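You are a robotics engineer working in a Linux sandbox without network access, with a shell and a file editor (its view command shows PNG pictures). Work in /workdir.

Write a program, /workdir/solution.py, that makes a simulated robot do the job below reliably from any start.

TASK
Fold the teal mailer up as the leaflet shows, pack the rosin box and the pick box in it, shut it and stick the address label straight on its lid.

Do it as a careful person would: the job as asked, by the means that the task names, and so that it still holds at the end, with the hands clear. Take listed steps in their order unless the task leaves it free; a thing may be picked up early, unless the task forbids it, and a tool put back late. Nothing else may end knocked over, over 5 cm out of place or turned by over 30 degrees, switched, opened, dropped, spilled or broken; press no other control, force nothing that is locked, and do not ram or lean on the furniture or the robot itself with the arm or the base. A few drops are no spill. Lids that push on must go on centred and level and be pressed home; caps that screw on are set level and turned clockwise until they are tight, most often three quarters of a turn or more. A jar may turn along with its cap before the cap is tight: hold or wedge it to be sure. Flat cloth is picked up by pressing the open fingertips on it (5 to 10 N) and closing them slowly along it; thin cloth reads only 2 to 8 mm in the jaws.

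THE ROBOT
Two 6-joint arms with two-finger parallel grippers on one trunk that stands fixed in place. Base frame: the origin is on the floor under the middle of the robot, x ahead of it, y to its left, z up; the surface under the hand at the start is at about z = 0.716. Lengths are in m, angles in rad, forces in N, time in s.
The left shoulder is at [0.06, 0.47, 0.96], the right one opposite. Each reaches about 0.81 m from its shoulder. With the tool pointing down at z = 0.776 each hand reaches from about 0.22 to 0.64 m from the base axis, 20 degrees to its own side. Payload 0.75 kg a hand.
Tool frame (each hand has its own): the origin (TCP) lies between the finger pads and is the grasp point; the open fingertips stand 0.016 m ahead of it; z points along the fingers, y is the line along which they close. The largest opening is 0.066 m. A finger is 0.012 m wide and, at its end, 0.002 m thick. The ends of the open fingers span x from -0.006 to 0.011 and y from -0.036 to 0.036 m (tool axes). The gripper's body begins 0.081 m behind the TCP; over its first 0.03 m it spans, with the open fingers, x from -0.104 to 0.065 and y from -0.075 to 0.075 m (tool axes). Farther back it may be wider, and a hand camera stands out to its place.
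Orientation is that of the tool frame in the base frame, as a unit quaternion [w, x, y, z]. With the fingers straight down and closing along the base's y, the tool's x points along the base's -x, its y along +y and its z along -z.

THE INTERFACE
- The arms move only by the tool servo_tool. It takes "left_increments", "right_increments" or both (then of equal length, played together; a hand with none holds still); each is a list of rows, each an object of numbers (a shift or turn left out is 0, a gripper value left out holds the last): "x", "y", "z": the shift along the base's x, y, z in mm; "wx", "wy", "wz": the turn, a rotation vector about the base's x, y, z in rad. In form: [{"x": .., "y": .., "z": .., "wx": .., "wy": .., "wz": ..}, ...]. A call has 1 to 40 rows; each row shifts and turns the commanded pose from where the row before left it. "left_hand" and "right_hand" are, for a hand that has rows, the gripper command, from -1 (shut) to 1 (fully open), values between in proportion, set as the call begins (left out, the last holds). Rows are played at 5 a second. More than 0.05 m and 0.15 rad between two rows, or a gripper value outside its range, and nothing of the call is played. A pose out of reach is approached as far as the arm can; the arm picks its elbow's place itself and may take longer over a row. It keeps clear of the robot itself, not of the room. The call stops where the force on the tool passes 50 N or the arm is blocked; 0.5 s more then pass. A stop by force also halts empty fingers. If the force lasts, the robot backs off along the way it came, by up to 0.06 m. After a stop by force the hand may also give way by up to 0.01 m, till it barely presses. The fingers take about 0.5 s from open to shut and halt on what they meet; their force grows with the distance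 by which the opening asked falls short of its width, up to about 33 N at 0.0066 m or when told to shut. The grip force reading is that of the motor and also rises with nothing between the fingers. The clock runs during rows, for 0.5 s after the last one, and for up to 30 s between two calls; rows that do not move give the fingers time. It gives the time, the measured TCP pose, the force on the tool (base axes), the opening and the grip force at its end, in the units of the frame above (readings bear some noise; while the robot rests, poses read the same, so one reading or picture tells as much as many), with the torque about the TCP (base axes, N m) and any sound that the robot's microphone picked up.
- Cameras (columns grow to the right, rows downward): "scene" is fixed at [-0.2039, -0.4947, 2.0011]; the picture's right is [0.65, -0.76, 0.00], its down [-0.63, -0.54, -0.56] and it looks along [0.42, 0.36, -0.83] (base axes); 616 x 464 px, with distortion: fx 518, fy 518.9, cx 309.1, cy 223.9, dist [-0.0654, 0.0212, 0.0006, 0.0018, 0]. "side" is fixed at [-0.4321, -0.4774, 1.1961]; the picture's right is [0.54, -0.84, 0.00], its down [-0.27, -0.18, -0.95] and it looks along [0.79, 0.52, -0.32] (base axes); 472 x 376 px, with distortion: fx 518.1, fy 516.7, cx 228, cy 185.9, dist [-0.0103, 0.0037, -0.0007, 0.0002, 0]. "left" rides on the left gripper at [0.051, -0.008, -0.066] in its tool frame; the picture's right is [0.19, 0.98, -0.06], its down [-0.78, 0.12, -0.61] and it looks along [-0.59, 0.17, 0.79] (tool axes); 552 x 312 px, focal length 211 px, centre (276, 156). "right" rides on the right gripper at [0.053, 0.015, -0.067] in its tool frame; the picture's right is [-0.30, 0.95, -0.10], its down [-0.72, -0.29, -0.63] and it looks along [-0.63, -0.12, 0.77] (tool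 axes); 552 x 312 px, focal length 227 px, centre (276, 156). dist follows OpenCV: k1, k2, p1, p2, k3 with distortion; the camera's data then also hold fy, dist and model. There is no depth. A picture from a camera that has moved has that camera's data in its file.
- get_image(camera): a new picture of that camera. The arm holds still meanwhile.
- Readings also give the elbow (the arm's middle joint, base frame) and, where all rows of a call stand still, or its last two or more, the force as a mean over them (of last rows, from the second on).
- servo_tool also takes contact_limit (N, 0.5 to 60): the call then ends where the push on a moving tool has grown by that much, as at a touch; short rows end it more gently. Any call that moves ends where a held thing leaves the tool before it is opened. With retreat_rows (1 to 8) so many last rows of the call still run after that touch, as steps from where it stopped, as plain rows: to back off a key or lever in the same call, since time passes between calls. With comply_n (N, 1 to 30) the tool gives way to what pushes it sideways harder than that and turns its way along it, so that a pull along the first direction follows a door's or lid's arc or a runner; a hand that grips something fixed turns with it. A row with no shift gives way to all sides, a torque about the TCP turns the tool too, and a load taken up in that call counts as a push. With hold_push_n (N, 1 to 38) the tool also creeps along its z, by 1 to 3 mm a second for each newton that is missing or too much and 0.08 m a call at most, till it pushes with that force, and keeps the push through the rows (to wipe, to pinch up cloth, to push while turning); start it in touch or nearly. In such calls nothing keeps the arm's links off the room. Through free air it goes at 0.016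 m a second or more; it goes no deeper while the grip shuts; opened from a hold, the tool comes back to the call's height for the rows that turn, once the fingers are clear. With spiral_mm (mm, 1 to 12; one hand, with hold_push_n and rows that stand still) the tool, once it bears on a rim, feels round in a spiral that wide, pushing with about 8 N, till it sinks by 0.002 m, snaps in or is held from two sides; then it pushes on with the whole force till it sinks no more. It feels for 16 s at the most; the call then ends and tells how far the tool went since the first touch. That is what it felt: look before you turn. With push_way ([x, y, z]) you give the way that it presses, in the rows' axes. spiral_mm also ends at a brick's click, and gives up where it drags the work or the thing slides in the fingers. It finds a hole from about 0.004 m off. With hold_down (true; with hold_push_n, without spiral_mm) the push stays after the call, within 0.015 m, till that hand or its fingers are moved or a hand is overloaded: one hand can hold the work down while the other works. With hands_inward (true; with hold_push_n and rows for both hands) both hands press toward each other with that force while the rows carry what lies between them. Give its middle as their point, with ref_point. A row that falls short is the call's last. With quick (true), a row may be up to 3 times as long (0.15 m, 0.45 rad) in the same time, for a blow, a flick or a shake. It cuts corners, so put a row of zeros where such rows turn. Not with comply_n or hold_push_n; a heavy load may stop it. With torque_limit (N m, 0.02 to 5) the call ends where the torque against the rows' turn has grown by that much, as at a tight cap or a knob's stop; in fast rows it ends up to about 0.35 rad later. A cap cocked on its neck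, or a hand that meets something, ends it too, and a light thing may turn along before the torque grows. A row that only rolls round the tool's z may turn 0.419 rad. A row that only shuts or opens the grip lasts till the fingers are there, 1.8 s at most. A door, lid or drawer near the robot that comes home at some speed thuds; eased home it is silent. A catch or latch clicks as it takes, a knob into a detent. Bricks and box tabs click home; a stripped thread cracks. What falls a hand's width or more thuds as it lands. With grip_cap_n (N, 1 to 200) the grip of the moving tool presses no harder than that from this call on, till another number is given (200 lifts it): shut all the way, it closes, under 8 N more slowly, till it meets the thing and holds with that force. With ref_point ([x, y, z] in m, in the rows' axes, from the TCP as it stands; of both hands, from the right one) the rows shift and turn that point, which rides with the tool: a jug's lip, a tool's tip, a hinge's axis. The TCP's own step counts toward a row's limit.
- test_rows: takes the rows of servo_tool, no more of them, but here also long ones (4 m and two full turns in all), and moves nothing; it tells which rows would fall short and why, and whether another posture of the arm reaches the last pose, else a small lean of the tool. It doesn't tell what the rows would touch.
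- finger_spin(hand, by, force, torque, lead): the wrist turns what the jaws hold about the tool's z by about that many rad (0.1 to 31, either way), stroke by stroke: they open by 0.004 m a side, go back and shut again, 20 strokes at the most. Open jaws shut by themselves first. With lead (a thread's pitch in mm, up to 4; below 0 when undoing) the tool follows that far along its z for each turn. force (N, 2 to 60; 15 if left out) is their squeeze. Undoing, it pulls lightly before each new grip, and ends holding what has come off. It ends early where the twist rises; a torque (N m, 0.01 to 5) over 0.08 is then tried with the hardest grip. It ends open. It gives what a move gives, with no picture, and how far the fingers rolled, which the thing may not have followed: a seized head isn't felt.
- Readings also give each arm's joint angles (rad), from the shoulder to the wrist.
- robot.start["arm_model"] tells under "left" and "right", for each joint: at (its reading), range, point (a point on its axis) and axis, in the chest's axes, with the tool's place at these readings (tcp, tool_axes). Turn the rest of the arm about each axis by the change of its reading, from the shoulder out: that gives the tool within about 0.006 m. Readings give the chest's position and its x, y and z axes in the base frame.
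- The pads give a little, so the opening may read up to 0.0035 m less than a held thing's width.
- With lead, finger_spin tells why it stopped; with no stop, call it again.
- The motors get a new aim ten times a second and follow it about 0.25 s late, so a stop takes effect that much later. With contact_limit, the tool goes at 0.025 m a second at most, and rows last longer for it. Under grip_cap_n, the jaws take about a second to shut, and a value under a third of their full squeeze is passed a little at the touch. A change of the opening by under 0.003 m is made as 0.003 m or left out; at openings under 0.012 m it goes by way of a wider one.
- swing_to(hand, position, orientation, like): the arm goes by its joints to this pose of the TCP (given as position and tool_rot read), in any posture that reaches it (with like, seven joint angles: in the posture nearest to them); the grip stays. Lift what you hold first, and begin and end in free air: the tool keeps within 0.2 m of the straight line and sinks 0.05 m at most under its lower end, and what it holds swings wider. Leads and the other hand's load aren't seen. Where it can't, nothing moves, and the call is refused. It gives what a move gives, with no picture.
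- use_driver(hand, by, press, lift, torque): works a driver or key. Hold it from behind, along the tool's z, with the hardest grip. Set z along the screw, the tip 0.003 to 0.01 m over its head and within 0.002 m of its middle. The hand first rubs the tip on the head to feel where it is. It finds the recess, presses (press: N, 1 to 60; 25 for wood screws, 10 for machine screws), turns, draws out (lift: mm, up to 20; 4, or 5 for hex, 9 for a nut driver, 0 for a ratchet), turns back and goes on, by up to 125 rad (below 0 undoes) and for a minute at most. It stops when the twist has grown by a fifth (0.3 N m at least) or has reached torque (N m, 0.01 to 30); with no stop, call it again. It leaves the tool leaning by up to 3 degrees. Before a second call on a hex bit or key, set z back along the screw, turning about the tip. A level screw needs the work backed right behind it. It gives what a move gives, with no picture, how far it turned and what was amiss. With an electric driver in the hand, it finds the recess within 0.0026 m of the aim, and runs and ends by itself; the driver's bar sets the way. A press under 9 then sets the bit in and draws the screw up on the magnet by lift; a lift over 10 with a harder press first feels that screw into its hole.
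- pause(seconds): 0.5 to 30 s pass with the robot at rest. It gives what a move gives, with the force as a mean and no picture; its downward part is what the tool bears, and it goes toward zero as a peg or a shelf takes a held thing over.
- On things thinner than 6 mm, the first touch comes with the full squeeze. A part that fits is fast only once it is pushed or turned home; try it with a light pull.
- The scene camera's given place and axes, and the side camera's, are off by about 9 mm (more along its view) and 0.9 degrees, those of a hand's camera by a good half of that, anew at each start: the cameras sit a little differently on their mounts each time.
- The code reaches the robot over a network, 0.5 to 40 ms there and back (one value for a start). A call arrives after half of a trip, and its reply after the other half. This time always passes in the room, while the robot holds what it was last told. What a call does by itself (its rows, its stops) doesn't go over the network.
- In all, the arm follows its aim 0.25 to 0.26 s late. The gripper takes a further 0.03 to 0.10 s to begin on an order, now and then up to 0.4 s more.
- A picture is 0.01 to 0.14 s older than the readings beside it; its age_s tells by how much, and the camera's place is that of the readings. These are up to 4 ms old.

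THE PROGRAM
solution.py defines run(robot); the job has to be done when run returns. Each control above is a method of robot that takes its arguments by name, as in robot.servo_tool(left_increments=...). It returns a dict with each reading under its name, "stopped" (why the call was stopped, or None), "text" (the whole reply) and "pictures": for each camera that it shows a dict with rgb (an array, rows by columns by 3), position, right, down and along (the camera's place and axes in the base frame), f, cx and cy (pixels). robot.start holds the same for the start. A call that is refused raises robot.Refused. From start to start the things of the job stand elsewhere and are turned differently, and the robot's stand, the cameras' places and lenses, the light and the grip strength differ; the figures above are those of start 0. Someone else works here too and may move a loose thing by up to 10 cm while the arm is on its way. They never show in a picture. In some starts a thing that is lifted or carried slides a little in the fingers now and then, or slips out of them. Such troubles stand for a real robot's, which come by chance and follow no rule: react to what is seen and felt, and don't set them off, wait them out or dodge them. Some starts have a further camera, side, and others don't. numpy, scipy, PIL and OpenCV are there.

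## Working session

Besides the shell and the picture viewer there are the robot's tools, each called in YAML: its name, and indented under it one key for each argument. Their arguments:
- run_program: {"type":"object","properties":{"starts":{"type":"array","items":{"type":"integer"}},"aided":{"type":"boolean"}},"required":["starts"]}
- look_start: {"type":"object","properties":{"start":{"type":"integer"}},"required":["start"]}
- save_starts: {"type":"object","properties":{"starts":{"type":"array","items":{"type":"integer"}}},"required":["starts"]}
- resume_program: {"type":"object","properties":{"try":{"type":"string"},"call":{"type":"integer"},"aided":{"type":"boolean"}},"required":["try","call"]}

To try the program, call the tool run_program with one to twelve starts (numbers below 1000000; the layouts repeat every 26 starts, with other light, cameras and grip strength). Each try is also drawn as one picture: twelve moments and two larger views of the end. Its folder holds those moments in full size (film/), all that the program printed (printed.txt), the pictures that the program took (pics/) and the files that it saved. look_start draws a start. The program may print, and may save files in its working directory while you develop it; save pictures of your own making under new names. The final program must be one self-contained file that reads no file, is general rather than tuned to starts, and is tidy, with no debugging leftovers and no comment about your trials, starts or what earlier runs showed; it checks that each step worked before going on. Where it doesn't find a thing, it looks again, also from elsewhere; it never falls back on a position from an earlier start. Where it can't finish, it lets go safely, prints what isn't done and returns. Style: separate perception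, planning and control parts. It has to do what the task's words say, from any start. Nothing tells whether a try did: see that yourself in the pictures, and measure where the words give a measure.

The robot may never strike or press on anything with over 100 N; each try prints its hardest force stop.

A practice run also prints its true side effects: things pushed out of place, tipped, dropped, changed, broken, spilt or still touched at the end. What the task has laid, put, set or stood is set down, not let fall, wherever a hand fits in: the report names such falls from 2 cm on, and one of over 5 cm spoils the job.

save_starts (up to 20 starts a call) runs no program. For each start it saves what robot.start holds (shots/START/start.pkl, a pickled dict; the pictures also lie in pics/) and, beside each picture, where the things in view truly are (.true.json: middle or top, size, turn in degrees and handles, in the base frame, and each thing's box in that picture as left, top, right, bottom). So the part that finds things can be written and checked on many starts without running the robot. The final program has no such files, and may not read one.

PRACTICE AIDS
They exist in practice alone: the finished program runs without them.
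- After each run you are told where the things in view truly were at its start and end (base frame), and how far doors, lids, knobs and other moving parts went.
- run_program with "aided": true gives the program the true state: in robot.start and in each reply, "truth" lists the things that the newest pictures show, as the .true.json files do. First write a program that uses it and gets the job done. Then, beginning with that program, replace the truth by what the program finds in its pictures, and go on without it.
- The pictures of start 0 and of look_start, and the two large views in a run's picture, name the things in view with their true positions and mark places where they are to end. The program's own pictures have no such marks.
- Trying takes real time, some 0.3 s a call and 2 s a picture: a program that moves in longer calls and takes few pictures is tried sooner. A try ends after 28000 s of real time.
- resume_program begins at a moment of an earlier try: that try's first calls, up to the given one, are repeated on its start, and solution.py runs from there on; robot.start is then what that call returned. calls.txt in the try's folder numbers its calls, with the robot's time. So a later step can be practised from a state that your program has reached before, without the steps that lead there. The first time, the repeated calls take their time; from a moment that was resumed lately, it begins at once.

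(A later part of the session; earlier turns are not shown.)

```bash
cd /workdir && wc -l src/*.py && cat src/g_job.py
```

```text
    97 src/a_geometry.py
   206 src/b_models.py
   636 src/c_perception.py
   209 src/d_control.py
   226 src/e_planning.py
   653 src/f_skills.py
   227 src/g_job.py
  2254 total
# ======================================================================================
# The job
# ======================================================================================

ASIDE = Place(300, -85, 260)
CALIBRATION = (Place(40, 50, 170, fore=-5, twist=90), Place(30, -10, 130, out=15, twist=63), Place(10, 40, 110),
               Place(115, 10, 70, out=25), Place(120, -50, 75, fore=-10, twist=-59), Place(100, -40, 60, out=10),
               Place(110, 60, 65, out=30, twist=90), Place(120, 0, 90, out=-5, twist=121),
               Place(100, -20, 200, out=10, fore=12, twist=100))
OVERLOOK = (Place(200, -45, 210), Place(350, -45, 210), Place(500, -65, 210))
TRIES = 5

# What shows that a step worked: the degrees at which its creases usually rest and by how much they may fall short,
# the number of tabs that have clicked home by then, and the box that is in the mailer.
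# A step that was cut short is done again, unless it can be done only once and has worked all the same.
# The step that lays the label also names the grip by which it is taken.
Step = namedtuple("Step", "words skill hands creases short clicks box once grip", defaults=({}, 0, 0, None, False, None))


class Job(Handling):
    def __init__(self, robot):
        world = World(robot.start)
        super().__init__(world, Arms(robot, world))
        self.done = 0

    def agenda(self):
        """The steps that are still to do, in the leaflet's order."""
        things = self.bench.things if self.bench else {}
        takers = {name: [plan_box_grip(self.room, name, things[name])[1]] if name in things else HANDS for name in BOXES}
        nearer = "left" if "feeder" in things and things["feeder"].p[1] > 0 else "right"
        labeller, grip = plan_label_grip(self.room, things["feeder"])[1:] if "feeder" in things else (nearer, LABEL_GRIPS[0])
        return [
            Step("raise the back wall", "raise_back_wall", HANDS, {"back": 41}, 16, once=True),
            Step("raise the front wall", "raise_front_wall", HANDS, {"front": 41}, 16, once=True),
            Step("fold the back wall", "fold_back_wall", HANDS, {"back": 90}, 11),
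            Step("fold the front wall", "fold_front_wall", HANDS, {"front": 89}, 11),
            *[Step(f"fold the {side} ears in", "fold_ears", [side], {f"{side} front ear": 94, f"{side} back ear": 94}, 35)
              for side in HANDS],
            *[Step(f"roll the {side} side wall in", "fold_side", [side],
                   {f"{side} {part}": 90 for part in ("outer", "top", "inner")}, 20, clicks, once=True)
              for side, clicks in zip(HANDS, (2, 4))],
            *[Step(f"pack the {name}", "pack", takers[name], box=name, once=True) for name in BOX_SEATS],
            Step("fold the tuck flap", "fold_tuck", HANDS, {"tuck": 56}, 18),
            *[Step(f"fold the lid's {side} wing", "fold_wing", [side], {f"{side} wing": 94}, 16) for side in HANDS[::-1]],
            Step("shut the lid", "shut_lid", HANDS, {"lid": 91}, 8),
            Step("find the label", "find_label", [nearer]),
            Step("lay the label on the lid", "lay_label", [labeller], grip=grip),
            Step("press the label down", "press_label", [OTHER[labeller]]),
        ][self.done:]

    # ---- looking -----------------------------------------------------------------------

    def ahead(self, x=0.385, y=0.0):
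        """The hands in the frame that a mailer lying square in front of the robot would have."""
        return self.at(Pose([x, y, self.world.mailer.p[2]]).turned(-np.pi / 2))

    def tour(self, hand, hands, places):
        """A picture from each of the places that the hand can reach."""
        for place in places:
            try:
                hands.fly(hand, place, opening=66)
            except Trouble:
                continue
            yield self.arms.look(hand)
        self.ahead().fly(hand, ASIDE)

    def overlook(self):
        """Pictures of the whole table."""
        views = [view for hand in HANDS for view in self.tour(hand, self.ahead(), OVERLOOK)]
        return views + [self.arms.look(camera) for camera in self.world.fixed]

    def calibrate(self):
        """Learn the errors of arms and cameras from views of the flat blank. Gives the widest of these views."""
        world, arms = self.world, self.arms
        arms.move({hand: self.ahead().poses(hand, [ASIDE]) for hand in HANDS}, free=True)
        views = [arms.look(camera) for camera in (*world.fixed, *HANDS)]
        score, pose = locate_blank(world, views)
        if score <= 0.5:
            score, pose = locate_blank(world, self.overlook())
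        self.check(score > 0.5, "the mailer is not in sight")
        world.assume_mailer(pose, 12 * MM, 0.05)
        wide = {view.camera: view for view in views}
        for camera in world.fixed:
            world.see_mailer(wide[camera])
        over = self.ahead(*np.clip(pose([0, 0.03, 0])[:2], (0.32, -0.08), (0.37, 0.06)))
        for hand in HANDS:
            for count, view in enumerate(self.tour(hand, over, CALIBRATION)):
                if count < 2:
                    world.see_fingers(view)
                good, sought = world.see_mailer(view, 0.45)
                if good < 0.45 * sought:
                    self.survey(hand)
                wide[hand] = view
        return list(wide.values())

    def look_around(self, earlier=()):
        """Find the things on the table from above."""
        bench, views = self.bench, self.overlook()
        bench.map_table([*views, *earlier])
        if earlier:
            bench.find_stand()
            bench.find_wall()
        bench.find_feeder(views)
        for name in self.loose_boxes():
            bench.find_box(name, views)

    def loose_boxes(self):
        return [step.box for step in self.agenda() if step.box]

    def prepare(self):
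        views = self.calibrate()
        self.bench = Bench(self.world, views)
        self.look_around(views)

    # ---- making room -------------------------------------------------------------------

    def park(self):
        for hand in HANDS:
            options = [(hand, [PARKED.moved(x=x, y=y)]) for x, y in ((0, 0), (-40, -40), (40, 0), (0, 50), (-70, -70))]
            self.fly(hand, *roomiest(self.room, options, 66, [self.world.mailer])[1], opening=66)

    def clear_boxes(self, busy):
        """Carry the boxes out of the work area. Returns whether any lay in it."""
        things = self.bench.things
        grips = {name: plan_box_grip(self.room, name, things[name]) for name in self.loose_boxes()
                 if name in things and busy.query(things[name].p[:2])[0] < np.hypot(*BOXES[name][:2]) / 2 + 0.025}
        for name in sorted(grips, key=lambda name: -grips[name][0]):
            hand = grips[name][1]
            self.take_box(hand, name)
            spot = plan_parking(self.room, self.bench, busy, name, hand, things[name]) or things[name]
            self.move_box(hand, spot)
            things[name] = spot
        return bool(grips)

    def make_room(self, steps):
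        """Clear the boxes away and slide the mailer until the first of the steps has room. Gives the hand for it."""
        sweeps = rehearse(self.world, steps)
        for _ in range(5):
            plan = plan_stations(self.room, sweeps)
            station, hand = plan[0]
            if (station or not steps[0].box) and self.clear_boxes(work_area(self.world, plan, sweeps)) and not station:
                self.park()
            if not station:
                break
            for goal in plan_slide(self.room, station):
                self.drag(goal)
                self.park()
                self.survey(*HANDS)
        return hand

    # ---- doing the steps ---------------------------------------------------------------

    def back_off(self):
        """Set down what is held, let go, and draw the hands out the way that they point; a hand that holds the mailer goes last."""
        for hand, (frame, width) in list(self.carried.items()):
            with suppress(Trouble):
                if abs(self.grip(hand, 0) - width) < 5:
                    self.arms.move({hand: self.world.tip(hand).shifted(40 * MM * EZ)}, carrying=True)
                    self.move_box(hand, frame)
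        self.carried.clear()
        for hand in sorted(HANDS, key=self.force):
            tip = self.world.tip(hand)
            clear = tip.shifted(10 * MM * EZ - 75 * MM * tip.R[:, 2])
            with suppress(Trouble):
                self.arms.move({hand: [tip, tip.shifted(4 * MM * EZ), clear]}, speed=0.06,
                               grip={hand: self.world.opening[hand] + 22 * MM}, grip_cap_n=200)
            with suppress(Trouble):
                self.ahead().fly(hand, ASIDE, opening=66)

    def inspect(self, step):
        """Look whether the step has had its effect. Gives the pictures."""
        self.expect(step.creases, 4)
        doubtful = step.creases and not 0 < step.clicks <= self.clicks()
        views = self.survey(*HANDS, guesses=[{name: share * angle for name, angle in step.creases.items()}
                                             for share in (0.05, 0.55) if doubtful])
        for name, angle in step.creases.items():
            self.check(self.angle(name) > angle - step.short, f"the {name} crease is at {self.angle(name):.0f} degrees")
        self.check(self.clicks() >= step.clicks, "a tab has not clicked into its slot")
        self.check(not step.box or self.bench.packed(step.box), f"the {step.box} is not in the mailer")
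        return views

    def recover(self, step, begun):
        """Get clear and take stock after some trouble. Returns whether the step can count as done."""
        self.back_off()
        with suppress(Trouble):
            self.survey(*HANDS, guesses=[step.creases] * begun)
        try:
            self.look_around()
            self.park()
            return begun and bool(self.inspect(step)) and step.once
        except Trouble:
            return False

    def do_next_step(self):
        begun = False
        for tries_left in reversed(range(TRIES)):
            steps = self.agenda()
            try:
                hand = self.make_room(steps)
                begun = True
                self.perform(steps[0], hand)
                views = self.inspect(steps[0])
                for name in set(self.loose_boxes()) - {steps[0].box}:
                    self.bench.follow_box(name, views)
                break
            except Trouble as trouble:
                if not tries_left:
                    raise
                print(f"Trying again to {steps[0].words}: {trouble}.")
                if self.recover(steps[0], begun):
                    break
        self.done += 1

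    def work(self):
        self.prepare()
        while self.agenda():
            self.do_next_step()


def run(robot):
    job = Job(robot)
    try:
        job.work()
        print("Done: the mailer is folded, packed, shut and labelled.")
    except (Trouble, robot.Refused) as trouble:
        job.back_off()
        print(f"Stopped: {trouble}. Not done: {', '.join(step.words for step in job.agenda())}.")
```

```bash
cd /workdir && cat dev/b.sh dev/sum.sh dev/l.sh && ls runs | tail -20
```

```text
#!/bin/bash
# b.sh "python statements using j" [run dir, call] : build solution.py for the robot
cd /workdir; (cat src/*.py dev/devlib.py dev/common.py; echo "def main(robot):"; echo "    j=begin(robot); $1") > solution.py
if [ -n "$3" ]; then python3 -c "
import pickle;c=pickle.load(open('$2/ck.pkl','rb'))
assert $3 in c,sorted(c)
print('\nSTATE=%r'%c[$3])" >> solution.py; elif [ -n "$2" ]; then echo "STATE='$(tail -1 $2)'" >> solution.py; fi; python3 -m py_compile solution.py
#!/bin/bash
# sum.sh [run number] : troubles and end state of each try of a batch
cd /workdir; R=${1:-$(ls runs | tail -1 | cut -c1-3)}
for d in runs/${R}_*; do echo "== $d $(grep -c '^# [0-9]* \(drag\|carry\)' $d/log.txt) slides; last $(grep '^#' $d/log.txt | tail -1)"; grep -E "TROUBLE|WRONG|EXC|passed its limit|blocked|out of reach" $d/log.txt | grep -v "swing tour\|inspect recover" | sed 's/|.*stopped in/ stopped in/; s/(the readings.*//' | cut -c1-140 | head -${HEAD:-8}; done
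#!/bin/bash
# l.sh dir first last : log lines of these calls
D=$1; [ -d "$D" ] || D=/workdir/runs/$1
awk -v a=$2 -v b=$3 '{ if ($1 ~ /^[0-9]+$/) n=$1; else if ($1=="#") n=$2; if (n>=a && n<=b) print }' $D/log.txt | grep -v "pause \[''\]\|pause \[\]" | sed 's/(the readings are from.*//' | cut -c1-${CUT:-170}
086_start49
087_start45
088_start45
089_start41
089_start42
089_start43
089_start44
089_start47
089_start48
089_start50
089_start51
089_start71
089_start75
090_start50
091_start50
092_start50
093_start50
094_start50
095_start50
096_start50
```

```bash
cd /workdir && sed -n 1,340p src/f_skills.py
```

```text
# ======================================================================================
# Skills: what the hands do
# ======================================================================================

PARKED = Place(225, -72, 150, out=12, fore=10, twist=20)
BITE = 57.5         # an opening (mm) a little short of a flap's length, so that a finger that slips stops soon
HOLD_FORCE = 38     # as the robot reads it, with the joints' friction
HOLD_FLOOR = Place(40, -15, 5, out=44)
HOLD_MIDDLE = Place(0, 15, 5, out=44)
HOLD_FLAP = Place(146, 0, 5, out=44)
HOLD_WALL = Place(72, -12, 69, out=74)
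HOLD_RIM = Place(86.5, -4, 69, out=60)
BOX_SEATS = {"pick box": Pose([27 * MM, 1 * MM, CARD / 2]), "rosin box": Pose([-29 * MM, 1 * MM, CARD / 2])}
LABEL_SEAT = Pose([18 * MM, 1 * MM, 64.5 * MM])
LABEL_WATCH = Place(75, 0, 43, out=8)


class Hands:
    """Moves the hands through places in a frame: the mailer's, unless another is given."""

    def __init__(self, world, arms):
        self.world, self.arms, self.bench, self.frame = world, arms, None, None

    @property
    def room(self):
        return Room(self.world, self.bench.things)

    def at(self, frame):
        twin = copy.copy(self)
        twin.frame = frame
        return twin

    def poses(self, hand, places):
        return [(self.frame or self.world.mailer) * place.pose(hand) for place in places]

    def go(self, hand, *places, opening=None, **options):
        turn = (self.frame or self.world.mailer).R
        self.arms.move({hand: self.poses(hand, places)}, push={hand: [(place.wrench(hand) @ turn.T).ravel() for place in places]},
                       grip=None if opening is None else {hand: opening * MM}, **options)

    def fly(self, hand, first, *places, opening=None, **options):
        poses = self.poses(hand, (first, *places))
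        self.arms.move({hand: self.arms.swing(hand, poses[0]) + poses[1:]}, speed=0.2, free=True,
                       grip=None if opening is None else {hand: opening * MM}, **options)

    def settle(self, hand, *places, within=1.5, opening=None, **options):
        self.arms.reach({hand: self.poses(hand, places)}, within * MM,
                        grip=None if opening is None else {hand: opening * MM}, **options)

    def point(self, hand, place):
        """Where the point of the hand that the place speaks of is now (mailer's frame, mm, as for the right hand)."""
        on_hand = place.pose(hand).inverse()(place.but(aside=0).pose(hand).p)
        return (self.world.mailer.inverse() * self.world.tip(hand))(on_hand) * [SIDE[hand], 1, 1] / MM

    def grip(self, hand, opening, **options):
        return self.arms.grip(hand, opening * MM, **options) / MM

    def force(self, hand):
        return self.arms.force(hand)

    def wait(self, seconds):
        self.arms.robot.pause(seconds=seconds)

    def clicks(self):
        return self.arms.heard.count("click")

    def survey(self, *hands, guesses=()):
        """Find the mailer and its creases anew, with the fixed cameras and those of these hands."""
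        views = [self.arms.look(camera) for camera in (*self.world.fixed, *hands)]
        raised = ["front"] if self.angle("front") > 15 else []
        raised += ["back", "lid", "tuck", "left wing", "right wing"] if self.angle("back") > 15 else []
        guesses = [{name: self.angle(name) for name in raised} | guess for guess in ({}, *guesses)]
        self.check(self.world.find_mailer(views, list(filter(None, guesses))), "the mailer does not look as it should")
        return views

    def aim(self, hand):
        """A last look before the hand touches the mailer."""
        before = self.world.mailer
        self.survey(hand)
        self.check(np.linalg.norm(before.twist_to(self.world.mailer) * [1, 1, 0, 0, 0, 0.15]) < 25 * MM, "the mailer has moved")

    def expect(self, degrees, spread=8):
        self.world.assume_creases(degrees, spread)

    def angle(self, crease):
        return self.world.creases[crease] / DEG

    def check(self, condition, complaint):
        if not condition:
            raise Trouble(complaint)


class Folding(Hands):
    """The folding steps. Each begins and ends with both hands parked beside the mailer."""

    def stands(self, side):
        return bool(self.angle(side + " outer") > 70)

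    def hold_place(self, hand):
        return HOLD_WALL if self.stands(hand) else HOLD_FLAP

    @staticmethod
    def above(place):
        return place.moved(x=60, y=-15, z=30) if place.values["z"] > 50 else place.moved(x=5, z=100)

    def hold(self, hand, place=None):
        place = place or self.hold_place(hand)
        self.fly(hand, self.above(place), place.moved(z=10), opening=50 if place is HOLD_WALL else 60)
        press = 10
        self.go(hand, place, place.but(press=press), speed=0.04)
        for _ in range(2):
            press += (HOLD_FORCE - self.force(hand)) / 2.5
            self.go(hand, place.but(press=press))

    def unhold(self, hand, place=None):
        place = place or self.hold_place(hand)
        self.go(hand, place, place.moved(z=5), place.moved(z=15), self.above(place))
        self.fly(hand, PARKED, opening=66)

    def let_go(self, hand, held=None):
        self.fly(hand, PARKED, opening=66)
        self.unhold(OTHER[hand], held)

    def pinch(self, bias, hand, pivot, lean, way, force=23):
        """One finger presses at the pivot, the other bites a flat flap's edge and lifts it. Returns whether it held.

        The hand leans onto the biting finger by bias degrees, so that it gets the whole edge.
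        """
        def leaning(angle, opening=66, press=0):
            return pivot.but(**{lean: way * angle}, press=press, aside=np.sign(pivot.values["aside"]) * opening / 2)

        self.fly(hand, pivot.moved(z=100), pivot.moved(z=30), opening=66)
        self.aim(hand)
        self.settle(hand, pivot.moved(z=5))
        self.go(hand, pivot, pivot.but(press=16), speed=0.03)
        card = self.point(hand, pivot)[2]
        self.go(hand, leaning(-4.2, press=16))
        table = self.point(hand, leaning(0, -66))[2]
        level = np.clip((table - card - CARD / MM) / 132 / DEG, -3, -2.2) - bias
        self.go(hand, leaning(level, press=15), leaning(level, press=force))
        self.grip(hand, BITE, grip_cap_n=9)
        lifting = [leaning(level + lift, 61, force + lift) for lift in np.arange(0.3, 2, 0.3)]
        pivot = pivot.moved(**{"y": -3 * way} if lean == "fore" else {"x": -3})
        self.go(hand, *lifting, *[leaning(angle, 61, force + 1) for angle in range(23)])
        opening = self.grip(hand, BITE)
        self.go(hand, leaning(22, press=8), leaning(22), leaning(22).moved(z=5), leaning(22).moved(z=60), opening=66, grip_cap_n=200)
        return BITE + 0.7 < opening < 64.5

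    def pinch_up(self, *how):
        """Raise a flat flap by the few degrees that let a finger under it."""
        for bias in (0.4, 0.8, 0.6):
            if self.pinch(bias, *how):
                break

    def raise_back_wall(self, hand):
        """Hook a finger behind the back ear and lift the wall by it."""
        self.hold(OTHER[hand], HOLD_FLOOR)
        if self.angle("back") < 10:
            self.pinch_up(hand, Place(100, 51.3, 1.5, aside=-33), "fore", 1, 30)
            self.expect({"back": 4, hand + " back ear": 0}, 3)
        raised = self.angle("back")
        reach, height = polar(65.2, raised)
        hook = Place(107, 54 + reach, max(height - 10, -1), out=5, fore=-6, aside=27)
        self.fly(hand, hook.moved(z=60), hook.moved(z=40), opening=54)
        self.aim(hand)
        self.settle(hand, hook.moved(z=15), hook.moved(z=3))
        path = [hook.but(press=3), hook.moved(y=-9, forward=2.5), hook.moved(y=-9, z=1, forward=2.5)]
        for angle in np.linspace(raised + 11, 88, 7):
            fore = max(-6, angle - 68)
            reach, height = polar(61, angle) - polar(np.interp(angle, (45, 75), (2, 7)), 85 + fore)
            path.append(hook.but(x=105, y=51 + reach, z=height, fore=fore, out=np.interp(angle, (15, 60), (5, 22)), forward=2.5))
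        self.go(hand, *path)
        self.wait(6)
        back = [place.moved(y=1, z=4).but(forward=0) for place in path[:-5:-1]]
        self.go(hand, *back, back[-1].moved(x=8, z=31), back[-1].moved(x=70, y=-30, z=71))
        self.expect({hand + " back ear": 10})
        self.let_go(hand, HOLD_FLOOR)

    @staticmethod
    def pushing_front(angle):
        reach, height = polar(61, angle) - polar(13, max(angle, 60)) - polar(1.5, angle + 90)
        return Place(-5, -52 - reach, height, out=8, fore=np.interp(angle, (30, 150), (5, 30)), aside=-22)

    def raise_front_wall(self, hand):
        """Hook a finger before the wall and lift it, near the holding hand so that the blank does not swivel."""
        if self.angle("front") < 10:
            self.pinch_up(hand, Place(99, -51.3, 1.5, aside=33), "fore", -1)
            self.expect({"front": 6}, 4)
        raised = self.angle("front")
        reach, height = polar(61, raised)
        hook = Place(55, -60.3 - reach, max(height - 13, -1), out=8, fore=5, aside=-33)
        path = [self.pushing_front(angle).but(x=55, aside=-33, forward=-1) for angle in np.linspace(raised + 19, 85, 7)]
        self.hold(OTHER[hand], HOLD_MIDDLE)
        self.fly(hand, hook.moved(z=60), opening=66)
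        self.aim(hand)
        self.settle(hand, hook.moved(z=20), hook.moved(z=3))
        self.go(hand, hook.but(press=3), hook.moved(y=12, forward=-1.5), *path, speed=0.1)
        self.wait(4)
        self.go(hand, path[-1].but(y=-70, z=55), path[-1].but(y=-78, z=75), path[-1].but(x=150, y=-80, z=100), speed=0.1)
        self.let_go(hand, HOLD_MIDDLE)

    def fold_back_wall(self, hand):
        def pushing(angle):
            reach, height = polar(np.interp(angle, (45, 110), (90, 63)), angle) - polar(4, angle + 90)
            return Place(np.interp(angle, (45, 110), (66, 71)), 54 + reach, height, out=np.interp(angle, (130, 160), (66, 58)))

        self.hold(OTHER[hand])
        behind = pushing(45).but(y=180, z=32, out=64)
        self.fly(hand, behind.moved(x=120, y=-60, z=70), opening=0)
        self.aim(hand)
        self.go(hand, behind.moved(x=85, z=10), behind, free=True)
        self.go(hand, behind.but(y=155, z=58), *map(pushing, np.linspace(45, 163, 14)), pushing(163).but(press=4))
        self.wait(20)
        self.go(hand, *map(pushing, np.linspace(150, 75, 7)), pushing(75).moved(y=35), pushing(75).moved(x=110, y=35, z=20))
        self.expect({"left back ear": -15, "right back ear": -15})
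        self.expect({"lid": 0, "tuck": 0, "left wing": 0, "right wing": 0}, 3)
        self.let_go(hand)

    def fold_front_wall(self, hand):
        pushing = self.pushing_front
        self.hold(OTHER[hand])
        for _ in range(3):
            raised = min(self.angle("front"), 70)
            before, start = self.world.mailer, pushing(raised).moved(y=-14)
            self.fly(hand, start.but(z=85), opening=44)
            self.aim(hand)
            self.settle(hand, start.moved(z=20), start.moved(z=3))
            self.go(hand, start, *map(pushing, np.arange(raised, 136, 10)), speed=0.1)
            self.go(hand, *map(pushing, range(140, 166, 5)), *[pushing(165).but(press=press) for press in (1, 2, 3, 4)])
            self.wait(12)
            self.go(hand, *map(pushing, range(165, 94, -10)), pushing(85).but(y=-70, z=55), pushing(85).but(y=-78, z=75),
                    pushing(85).but(x=100, y=-80, z=100), speed=0.15)
            self.expect({"front": 87, "left front ear": -20, "right front ear": -20}, 12)
            self.survey(hand, guesses=[{"front": 45}])
            if before.inverse()(self.world.mailer.p)[1] < 8 * MM:   # else the mailer gave way, and the push fell short
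                break
        self.let_go(hand)

    def fold_ears(self, hand):
        self.hold(OTHER[hand])
        self.aim(hand)
        for end in (1, -1):
            track = ((36, -26, 10, 46), (39, 0, 11, 47), (34, 22, 19, 52), (25, 35, 26, 55), (12, 40, 32, 58),
                     (-3, 38, 35, 60), (-16, 31, 36, 61), (-23, 19, 37, 62))
            path = [Place(90 + x, end * (54 - y), z, out=out, aside=-24 * end) for x, y, z, out in track]
            start = path[0].but(x=100, y=106 * end, z=16, out=50, aside=0)
            self.fly(hand, start.moved(x=55, z=100), start.moved(x=30, z=50), start, opening=0)
            self.go(hand, start.but(x=115, y=96 * end), path[0].but(aside=0), path[1].but(aside=0))
            self.go(hand, path[2], opening=48)
            self.go(hand, *path[3:], speed=0.03)
            pinch = path[-1].but(y=end * 50, aside=0)
            self.go(hand, pinch, pinch, pinch, opening=9)
            self.wait(2)
            self.go(hand, *path[:2:-1], path[3].moved(x=22, z=15), path[3].moved(x=30, z=85), opening=48)
        self.expect({"front": 85, "back": 84}, 4)
        self.let_go(hand)

    def roll_side(self, hand):
        """Curl the side over and press its top flat, so that all three creases keep some of their bend."""
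        if self.angle(hand + " inner") < 45:
            self.pinch_up(hand, Place(159, 0, 1.5, twist=-90, aside=33), "out", -1)
            self.expect({hand + " inner": 6}, 4)
        hook = Place(227, -8, 3, out=4, fore=4, twist=-90, aside=-33)
        self.fly(hand, hook.moved(z=45), opening=66)
        self.hold(OTHER[hand])
        self.aim(hand)
        self.go(hand, hook, free=True)
        curl = ((216, 3), (211, 22), (200, 45), (180, 73), (150, 92), (115, 104), (85, 104))
        self.go(hand, *[hook.but(x=x, z=z, fore=np.interp(x, (120, 200), (16, 4))) for x, z in curl])
        self.go(hand, hook.but(x=140, z=125, fore=16), hook.but(x=240, y=-20, z=135))
        top = Place(62, 15, 74, out=72)
        self.fly(hand, top.but(x=215, z=130, out=25), top.but(x=200, z=62, out=30), opening=14)
        self.go(hand, top.but(x=165, z=62, out=38), top.but(x=135, z=80, out=50), top.but(x=100, z=98, out=66), top.but(x=70, z=97), top.but(z=85, press=2),
                top.but(press=10), speed=0.08)
        self.go(hand, top.but(z=68, press=20))
        self.wait(8)
        self.go(hand, top, top.moved(z=20), top.moved(x=80, z=50), top.moved(x=150, y=-30, z=70))
        self.expect({hand + " outer": 50, hand + " top": 53, hand + " inner": 36})

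    def square_front(self, hand):
        """Nudge the front wall upright: if it leans out, its ears' corners prop up the side walls' tops."""
        nudge = Place(35, -53, 50, out=10, fore=10, aside=-22)
        self.fly(hand, nudge.but(x=120, y=-75, z=125), nudge.but(y=-78, z=90), nudge.but(y=-78), opening=44)
        self.go(hand, nudge, nudge, nudge.but(y=-70), speed=0.04)
        self.go(hand, nudge.but(y=-72, z=90), nudge.but(x=120, y=-70, z=125))

    def lock_side(self, hand):
        def pushing(angle):
            reach, height = polar(np.interp(angle, (50, 80), (62, 54)), angle) + polar(2.5, angle - 90)
            return Place(93.2 + reach, -3, height, out=17, fore=8, twist=-90, aside=-25)

        def squeezing(lean, opening, depth):
            place = pushing(90).but(out=lean, aside=-opening / 2)
            x, z = np.array([96, 64.5]) - polar(depth, 90 - lean) - polar(0.089 * depth * (lean < 0), -lean)
            return place.but(x=max(x, 97) if lean > 0 else x, z=z)

        enough = 2 + 2 * self.stands(OTHER[hand])
        shut, astride = squeezing(-19, 21, 36), Place(89, -3, 32, out=-15, fore=8, twist=-90)
        if self.stands(hand):
            self.fly(hand, astride.but(x=130, y=-20, z=120, out=0), astride.but(z=80, out=0), squeezing(-10, 50, 20), opening=50)
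        else:
            self.fly(hand, pushing(30).moved(x=80, z=100), pushing(30).moved(x=35, z=30), opening=50)
            self.go(hand, *map(pushing, (45, 55, 65, 76, 88)), squeezing(8, 50, 12), squeezing(-10, 50, 20))
        for lean, opening, depth in ((-24, 42, 32), (-24, 33, 34), (-22, 26, 35), (-19, 0, 36)):
            self.go(hand, squeezing(lean, max(opening, 21), depth), opening=opening)
        self.go(hand, shut, opening=0, grip_cap_n=8)
        for force in (12, 18, 23, 28, 33):
            if self.clicks() < enough:
                self.go(hand, shut.but(press=force, inward=-3))
        self.go(hand, shut.moved(z=4))
        self.go(hand, astride, opening=40, grip_cap_n=200)
        self.go(hand, astride.but(z=45, out=-8), astride.but(z=80, out=0), astride.but(x=130, y=-20, z=120, out=0))
        self.check(self.clicks() >= enough, "the tabs did not click into their slots")

    def fold_side(self, hand):
        if self.angle(hand + " outer") < 25:
            self.roll_side(hand)
        else:
            self.hold(OTHER[hand])
            self.aim(hand)
        if not self.stands(OTHER[hand]):
            self.square_front(hand)
        self.lock_side(hand)
        self.expect({f"{hand} {end} ear": 90 for end in ("front", "back")}, 1)
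        self.expect({"front": 89, "back": 89}, 2)
        self.let_go(hand)

    def fold_tuck(self, hand):
        """Take the tuck flap by its side edge and roll it over, leaving it springy enough to hold the lid shut."""
        self.hold(OTHER[hand])
        self.aim(hand)
        _, y, z = panel_poses(Pose(), self.world.creases)["tuck"](PANELS["tuck"].pivot) / MM
        first = max(0, self.angle("back") + self.angle("lid") + self.angle("tuck") - 90)

        def rolled(angle):
            up, ahead = polar(32, angle)
            return Place(54, y - ahead, z + up, out=90, twist=180, fore=angle)

        self.fly(hand, rolled(first).but(x=150, y=0, z=230), rolled(first).but(x=105), opening=40)
        self.settle(hand, rolled(first))
```

```bash
cd /workdir && sed -n 340,660p src/f_skills.py
```

```text
        self.settle(hand, rolled(first))
        self.grip(hand, 0)
        self.go(hand, *[rolled(angle).moved(fore=min(angle, 12)) for angle in np.linspace(first + 10, 112, 11)], opening=0)
        self.go(hand, *map(rolled, np.linspace(102, 56, 6)))
        self.go(hand, rolled(56), rolled(56), rolled(56).but(x=100), rolled(56).moved(x=110, y=-30), opening=36)
        self.expect({hand + " wing": -8})
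        self.expect({"lid": 0}, 4)
        self.let_go(hand)

    def fold_wing(self, hand):
        self.hold(OTHER[hand])
        self.aim(hand)
        _, y, z = panel_poses(Pose(), self.world.creases)["lid"]([0, 172 * MM, 0]) / MM
        track = ((42, 0), (37, 23), (27, 37), (13, 43), (-3, 41), (-17, 33), (-24, 20))
        path = [Place(82 + x, y - ahead, z, out=72, aside=-24) for x, ahead in track]
        start = path[0].but(y=y + 22, aside=0)
        self.fly(hand, start.moved(x=70, y=-50, z=20), start.moved(x=40), start, opening=0)
        self.go(hand, path[0].but(aside=0))
        self.go(hand, path[1], opening=48)
        self.go(hand, *path[2:], speed=0.04)
        pinch = path[-1].but(y=y - 4, aside=0)
        self.go(hand, pinch, pinch, pinch, opening=9)
        self.wait(1)
        self.go(hand, *path[:2:-1], path[2], path[2].moved(x=50), opening=48)
        self.expect({"lid": 0}, 4)
        self.let_go(hand)

    def shut_lid(self, hand):
        """Bring the lid down with one fingertip on it and the other bending the tuck flap under."""
        def touching(lid, tuck):
            crease = np.array([54.0, 0]) + polar(63, self.angle("back")) + polar(104.7, 90 + lid)
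            return (crease - polar(42, 90 + lid) + polar(1.5, lid),
                    crease + polar(37, 90 + lid + tuck) + polar(1.5, lid + tuck))

        def wedge(lid, tuck, opening):
            on_lid, on_tuck = touching(lid, tuck)
            lean = np.arctan2(*(on_lid - on_tuck)[::-1]) / DEG
            down, back = polar(np.interp(tuck, (55, 95), (1, 5)), lid) + polar(np.interp(lid, (0, 35), (0, 2.5)), lid - 90)
            return Place(0, *on_tuck, out=np.interp(lid, (0, 45), (28, 10)), fore=max(lean, -12), aside=-opening / 2,
                         press=down, forward=-back)

        def pressing(lid, fore, opening, press=4):
            return Place(0, *touching(lid, 0)[0], out=10, fore=fore, aside=opening / 2, press=press)

        lid, tuck = self.angle("back") + self.angle("lid") - 90, self.angle("tuck")
        self.hold(OTHER[hand], HOLD_RIM)
        self.aim(hand)
        if lid < 63:
            low = max(40, lid)
            self.fly(hand, wedge(lid, tuck, 54).moved(x=120, y=-40, z=40), opening=54)
            self.settle(hand, wedge(lid, tuck, 54).moved(z=35), wedge(lid, tuck, 54).moved(z=8))
            self.go(hand, *[wedge(*angles, 54) for angles in np.linspace((lid, tuck), (low, 100), 8)], speed=0.04)
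            self.go(hand, wedge(max(low, 48), 115, 46), opening=46)
            for angle in (55, 62, 69):
                self.go(hand, wedge(max(low, angle), 115, 46), speed=0.04)
            self.go(hand, pressing(71, 16, 54), opening=54)
        else:
            self.fly(hand, pressing(lid, -2, 54, 0).moved(z=40), opening=54)
        self.go(hand, pressing(75, -2, 60), opening=60)
        self.go(hand, *[pressing(angle, -2, 60) for angle in (80, 85, 90)], pressing(90, -2, 60, 16), speed=0.04)
        self.wait(5)
        self.go(hand, pressing(90, -2, 60, 0), pressing(85, -2, 60, 0), speed=0.02)
        self.go(hand, pressing(90, -2, 60, 0).moved(z=70))
        self.let_go(hand, HOLD_RIM)
        self.expect({"tuck": 88, "left wing": 92, "right wing": 92}, 2)


class Handling(Folding):
    """Moves whole things: the mailer, the boxes and the label."""

    def __init__(self, world, arms):
        super().__init__(world, arms)
        self.carried = {}   # for a hand that holds a box: where it took it, and the box's width in mm

    def perform(self, step, hand):
        getattr(self, step.skill)(hand, *filter(None, (step.box, step.grip)))

    def drag_tracks(self, hand, ahead):
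        """Ways for a hand to press on flat card or, if its side is up, to straddle the corner that trails; and its opening."""
        if self.stands(hand):
            corners = ([Place(95, -5, z, out=out, twist=33, aside=30, inward=2) for z, out in ((22, 45), (34, 33))] if ahead > 0 else
                       [Place(82, 31, z, out=out, swing=-25, inward=2) for z, out in ((44, 64), (54, 58))])
            return [[corner.moved(x=70, y=-10 * ahead, z=60), corner.moved(x=10, y=-10 * ahead), corner] for corner in corners], 60
        spots, entry = [(145, -18, -90)] + [(195, -25, twist) for twist in (-90, 90, 130, -130)], {"x": 210}
        if self.angle(hand + " outer") + self.angle(hand + " inner") > 15:
            spots = [(80, -20, -90)]
        elif self.angle("back") < 10:
            spots, entry = [(x, y, twist) for x, y in ((135, 0), (135, 35), (190, 0), (190, 35), (112, 85), (100, 165))
                            for twist in (90, 130, -90)], {}
        spots = [Place(x, y, 1.5, twist=twist, fore=fore) for fore in (0, 15) for x, y, twist in spots]
        return [[spot.but(z=130, **entry), spot.but(z=85), spot.but(z=12), spot.but(press=6)] for spot in spots], 0

    def drag(self, goal, lean=5):
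        """Slide the mailer over the table with both hands."""
        stations, tracks, paths, pushes = way_between(self.world.mailer, goal), {}, {}, {}
        for hand in HANDS:
            options, opening = self.drag_tracks(hand, 1 if stations[0].inverse()(goal.p)[1] > -3 * MM else -1)
            _, (*tracks[hand], spot) = roomiest(self.room, [(hand, track) for track in options], opening, stations)
            upright = [station * spot.pose(hand) for station in stations]
            way = unit(upright[-1].p - upright[0].p)
            paths[hand] = [pose.nudged(np.r_[0, 0, 0, cross(EZ, way) * lean * DEG]) for pose in upright[:1] * 2 + upright]
            pull = 0.3 + 0.5 * spot.values["press"]
            bearing = [(spot.wrench(hand) @ station.R.T).ravel() for station in stations]
            pushes[hand] = [np.zeros(6), bearing[0], *(bearing + np.r_[pull * way, 0, 0, 0])]
            self.fly(hand, *tracks[hand], opening=opening)
        self.arms.move(paths, speed=0.06, push=pushes)
        self.world.assume_mailer(goal, 6 * MM, 0.04)
        self.arms.move({hand: paths[hand][-1:] + self.poses(hand, track[::-1]) for hand, track in tracks.items()})

    def take_box(self, hand, name):
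        """Grip a box and lift it a little."""
        things, width = self.bench.things, BOXES[name][0] / MM
        self.check(name in things, f"the {name} is not in sight")
        for height in (120, 45, 28):
            things[name] = plan_box_grip(self.room, name, things[name], [hand])[2]
            self.at(things[name]).fly(hand, BOX_GRIP.moved(z=height), opening=66)
            self.check(self.bench.trace_box(name, self.arms.look(hand)), f"the {name} is not where it was")
        near = self.at(things[name])
        near.settle(hand, BOX_GRIP.moved(z=23), within=2.5, opening=width + 18)
        near.go(hand, BOX_GRIP, speed=0.06)
        held = self.grip(hand, 0, grip_cap_n=12)
        self.check(abs(held - width) < 8, f"the fingers missed the {name}")
        self.carried[hand] = near.frame, held
        near.go(hand, BOX_GRIP.moved(z=BOX_LIFT), carrying=True)

    def put_box(self, hand, frame):
        """Set the held box down in the frame and draw the hand up."""
        near, width = self.at(frame), self.carried[hand][1]
        self.check(abs(self.grip(hand, 0) - width) < 5, "a box slipped from the fingers")
        near.go(hand, BOX_GRIP.moved(z=8), BOX_GRIP.but(press=3), speed=0.06, carrying=True)
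        self.grip(hand, width + 9, grip_cap_n=200)
        del self.carried[hand]
        near.go(hand, BOX_GRIP.moved(z=75))

    def move_box(self, hand, goal):
        """Carry the held box low over the table and set it down."""
        start = self.world.tip(hand) * BOX_GRIP.moved(z=BOX_LIFT).pose(hand).inverse()
        self.arms.move({hand: [frame * BOX_GRIP.moved(z=BOX_LIFT).pose(hand) for frame in way_between(start, goal)]}, carrying=True)
        self.put_box(hand, goal)
        self.at(goal).go(hand, BOX_GRIP.moved(z=120))

    def pack(self, hand, name):
        self.take_box(hand, name)
        self.fly(hand, BOX_GRIP.moved(x=215, z=BOX_LIFT + 5), carrying=True)
        self.aim(OTHER[hand])
        self.go(hand, BOX_GRIP.moved(x=150, y=-5, z=78), carrying=True)
        seat = self.world.mailer * BOX_SEATS[name]
        self.at(seat).settle(hand, BOX_GRIP.moved(z=76), within=2, carrying=True)
        self.put_box(hand, seat)
        self.grip(hand, 66)
        self.see_packed(hand, name, seat)
        self.go(hand, BOX_GRIP.moved(x=170, y=-20, z=110))
        self.fly(hand, PARKED)

    def see_packed(self, hand, name, seat):
        self.bench.things[name] = seat
        self.check(self.bench.trace_box(name, self.arms.look(hand)) and self.bench.packed(name), f"the {name} is not in the mailer")

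    def see_feeder(self, hand):
        self.check("feeder" in self.bench.things, "the label is not in sight")
        for _ in range(2):
            label, views = self.bench.things["feeder"] * LABEL_ON_FEEDER, []
            for place in plan_label_views(self.room, hand, label):
                with suppress(Trouble):
                    self.at(label).fly(hand, place, opening=66)
                views.append(self.arms.look(hand))
            if self.bench.trace_label(views):
                return self.bench.things["feeder"]
        raise Trouble("the label is not where it was")

    def nudge_feeder(self, hand):
        """Push the feeder a little away from the robot, by the near corner beside the label."""
        touch, feeder = Place(48, -74, 61, fore=-10, twist=90), self.bench.things["feeder"]
        arc = [feeder * Pose.about(-0.15 * SIDE[hand] * EX, EZ, SIDE[hand] * angle * DEG) for angle in range(0, 17, 4)]
        self.at(feeder).fly(hand, touch.moved(z=60), opening=0)
        self.at(feeder).settle(hand, touch.moved(z=22))
        self.arms.move({hand: [frame * touch.pose(hand) for frame in arc]}, speed=0.04)
        self.bench.things["feeder"] = arc[-1]
        self.at(arc[-1]).go(hand, touch.moved(y=-10), touch.moved(y=-10, z=60))

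    def find_label(self, hand):
        for _ in range(3):
            if plan_label_grip(self.room, self.see_feeder(hand))[0]:
                break
            self.nudge_feeder(hand)
        self.fly(hand, PARKED)

    def take_label(self, hand, grip):
        """Take the label's overhanging corner from the side and peel the label off its feeder."""
        near, (over, beside, _) = self.at(self.see_feeder(hand) * LABEL_ON_FEEDER), label_approach(grip)
        near.fly(hand, over, opening=20)
        near.settle(hand, beside)
        near.settle(hand, grip, within=2)
        self.grip(hand, 0)
        near.go(hand, *[grip.moved(y=y, z=z) for y, z in ((2, 15), (8, 35), (20, 60), (20, 90))], speed=0.04)

    def see_label(self, hand):
        """Where this hand's camera sees the label on the lid."""
        view = self.arms.look(hand)
        self.world.loosen_mailer(2 * MM, 0.015)
        self.world.see_mailer(view)
        seat = self.world.mailer * LABEL_SEAT
        self.check(self.bench.shows_label(view, seat), "the label is not on the lid")
        pose, _, plain = trace_rectangle([view], seat, LABEL, 0.08)
        return pose if plain > 0.3 else seat

    def line_up_label(self, hand, grip):
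        """Bring the held label down straight on the lid while the other hand watches. Gives the frame of the grip."""
        helper = OTHER[hand]
        self.at(self.world.mailer * LABEL_SEAT).fly(hand, grip.moved(x=75, y=7, z=75))
        self.fly(helper, PARKED)
        self.expect({"back": 90, "lid": 91, "tuck": 89, "left wing": 92, "right wing": 92}, 0.5)
        self.survey(helper)
        frame = self.world.mailer * LABEL_SEAT
        self.at(frame).fly(helper, LABEL_WATCH, opening=66)
        self.at(frame).fly(hand, grip.moved(x=-5, y=7, z=70), grip.moved(x=-5, y=7, z=45))
        self.at(frame).go(hand, grip.moved(x=-2, y=3, z=25), grip.moved(z=10), grip, speed=0.03)
        for _ in range(2):
            seen = self.see_label(helper)
            seat = self.world.mailer * LABEL_SEAT
            error = seen.twist_to(seat)
            if np.linalg.norm(error[:2]) < 5 * MM and abs(error[5]) < 2 * DEG:
                break
            with suppress(Trouble):
                better = seat * seen.inverse() * frame
                self.at(better).go(hand, grip.moved(z=8), grip, speed=0.03)
                frame = better
        return frame

    def lay_label(self, hand, grip):
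        """The label would stick to a finger that lets go of it in the air, so the other hand tacks it down first."""
        self.take_label(hand, grip)
        grip, helper = grip.but(z=3.5, out=64), OTHER[hand]
        try:
            frame = self.line_up_label(hand, grip)
        except Trouble:
            frame = self.line_up_label(hand, grip)
        seat = self.world.mailer * LABEL_SEAT
        tack, loose = Place(15, 7, 0, out=25), grip.but(aside=-3)
        self.at(seat).go(helper, tack.moved(z=12), opening=40, free=True)
        self.at(seat).go(helper, tack, tack.but(press=10), speed=0.03)
        self.at(frame).go(hand, loose, opening=6)
        self.at(frame).go(hand, loose.moved(x=25, y=-10), speed=0.02)
        self.at(frame).go(hand, loose.moved(x=80, y=-20, z=50))
        self.fly(hand, PARKED, opening=66)
        self.at(seat).go(helper, tack, tack.moved(z=20))
        self.fly(helper, PARKED, opening=66)

    def press_label(self, hand):
        """Dab all over the label with both fingertips, working away from where it already sticks."""
        self.at(self.world.mailer * LABEL_SEAT).fly(hand, LABEL_WATCH, opening=66)
        label = self.at(self.see_label(hand))
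        dabs = [Place(x, y, 0, out=10) for line, x in enumerate(np.linspace(24, -24, 5))
                for y in np.linspace(17, -17, 5) * (-1) ** line]
        label.go(hand, *[dab.but(z=z, press=0 if z else 7) for dab in dabs for z in (5, 4, 0, 0, 5, 5)], opening=42)
        label.go(hand, LABEL_WATCH, opening=66)
        askew = wrap(self.see_label(hand).yaw - self.world.mailer.yaw)
        self.fly(hand, PARKED)
        self.check(abs(askew) < 5 * DEG, "the label sits askew")


class Rehearsal(Handling):
    """Goes through a step without the robot, to learn how much room it takes."""

    def __init__(self, world):
        super().__init__(copy.deepcopy(world), None)
        self.tracks = {hand: [(PARKED.pose(hand), FULL_OPENING)] for hand in HANDS}

    def sweep(self, step, hand):
        card = card_points(self.world.creases)
        self.perform(step, hand)
        self.expect(step.creases)
        return Sweep(self.tracks, card)

    def go(self, hand, *places, opening=None, **_):
        track, to_mailer = self.tracks[hand], self.world.mailer.inverse()
        track += [(to_mailer * pose, track[-1][1] if opening is None else opening * MM) for pose in self.poses(hand, places)]

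    fly = settle = go

    def point(self, hand, place):
        return [place.values[axis] for axis in "xyz"]

    def grip(self, hand, opening, **_):
        return 60

    def force(self, hand):
        return HOLD_FORCE

    def clicks(self):
        return 0

    def take_box(self, hand, name):
        self.carried[hand] = None, 60

    def see_label(self, hand):
        return self.world.mailer * LABEL_SEAT

    def skip(self, *_, **__):
        pass

    wait = survey = check = see_packed = find_label = take_label = skip


def rehearse(world, steps):
    """For each of the steps in turn, its sweep for each hand that may do it."""
    sweeps = []
    for step in steps:
        tries = {hand: Rehearsal(world) for hand in step.hands}
        sweeps.append({hand: tries[hand].sweep(step, hand) for hand in step.hands})
        world = tries[step.hands[0]].world
    return sweeps
```

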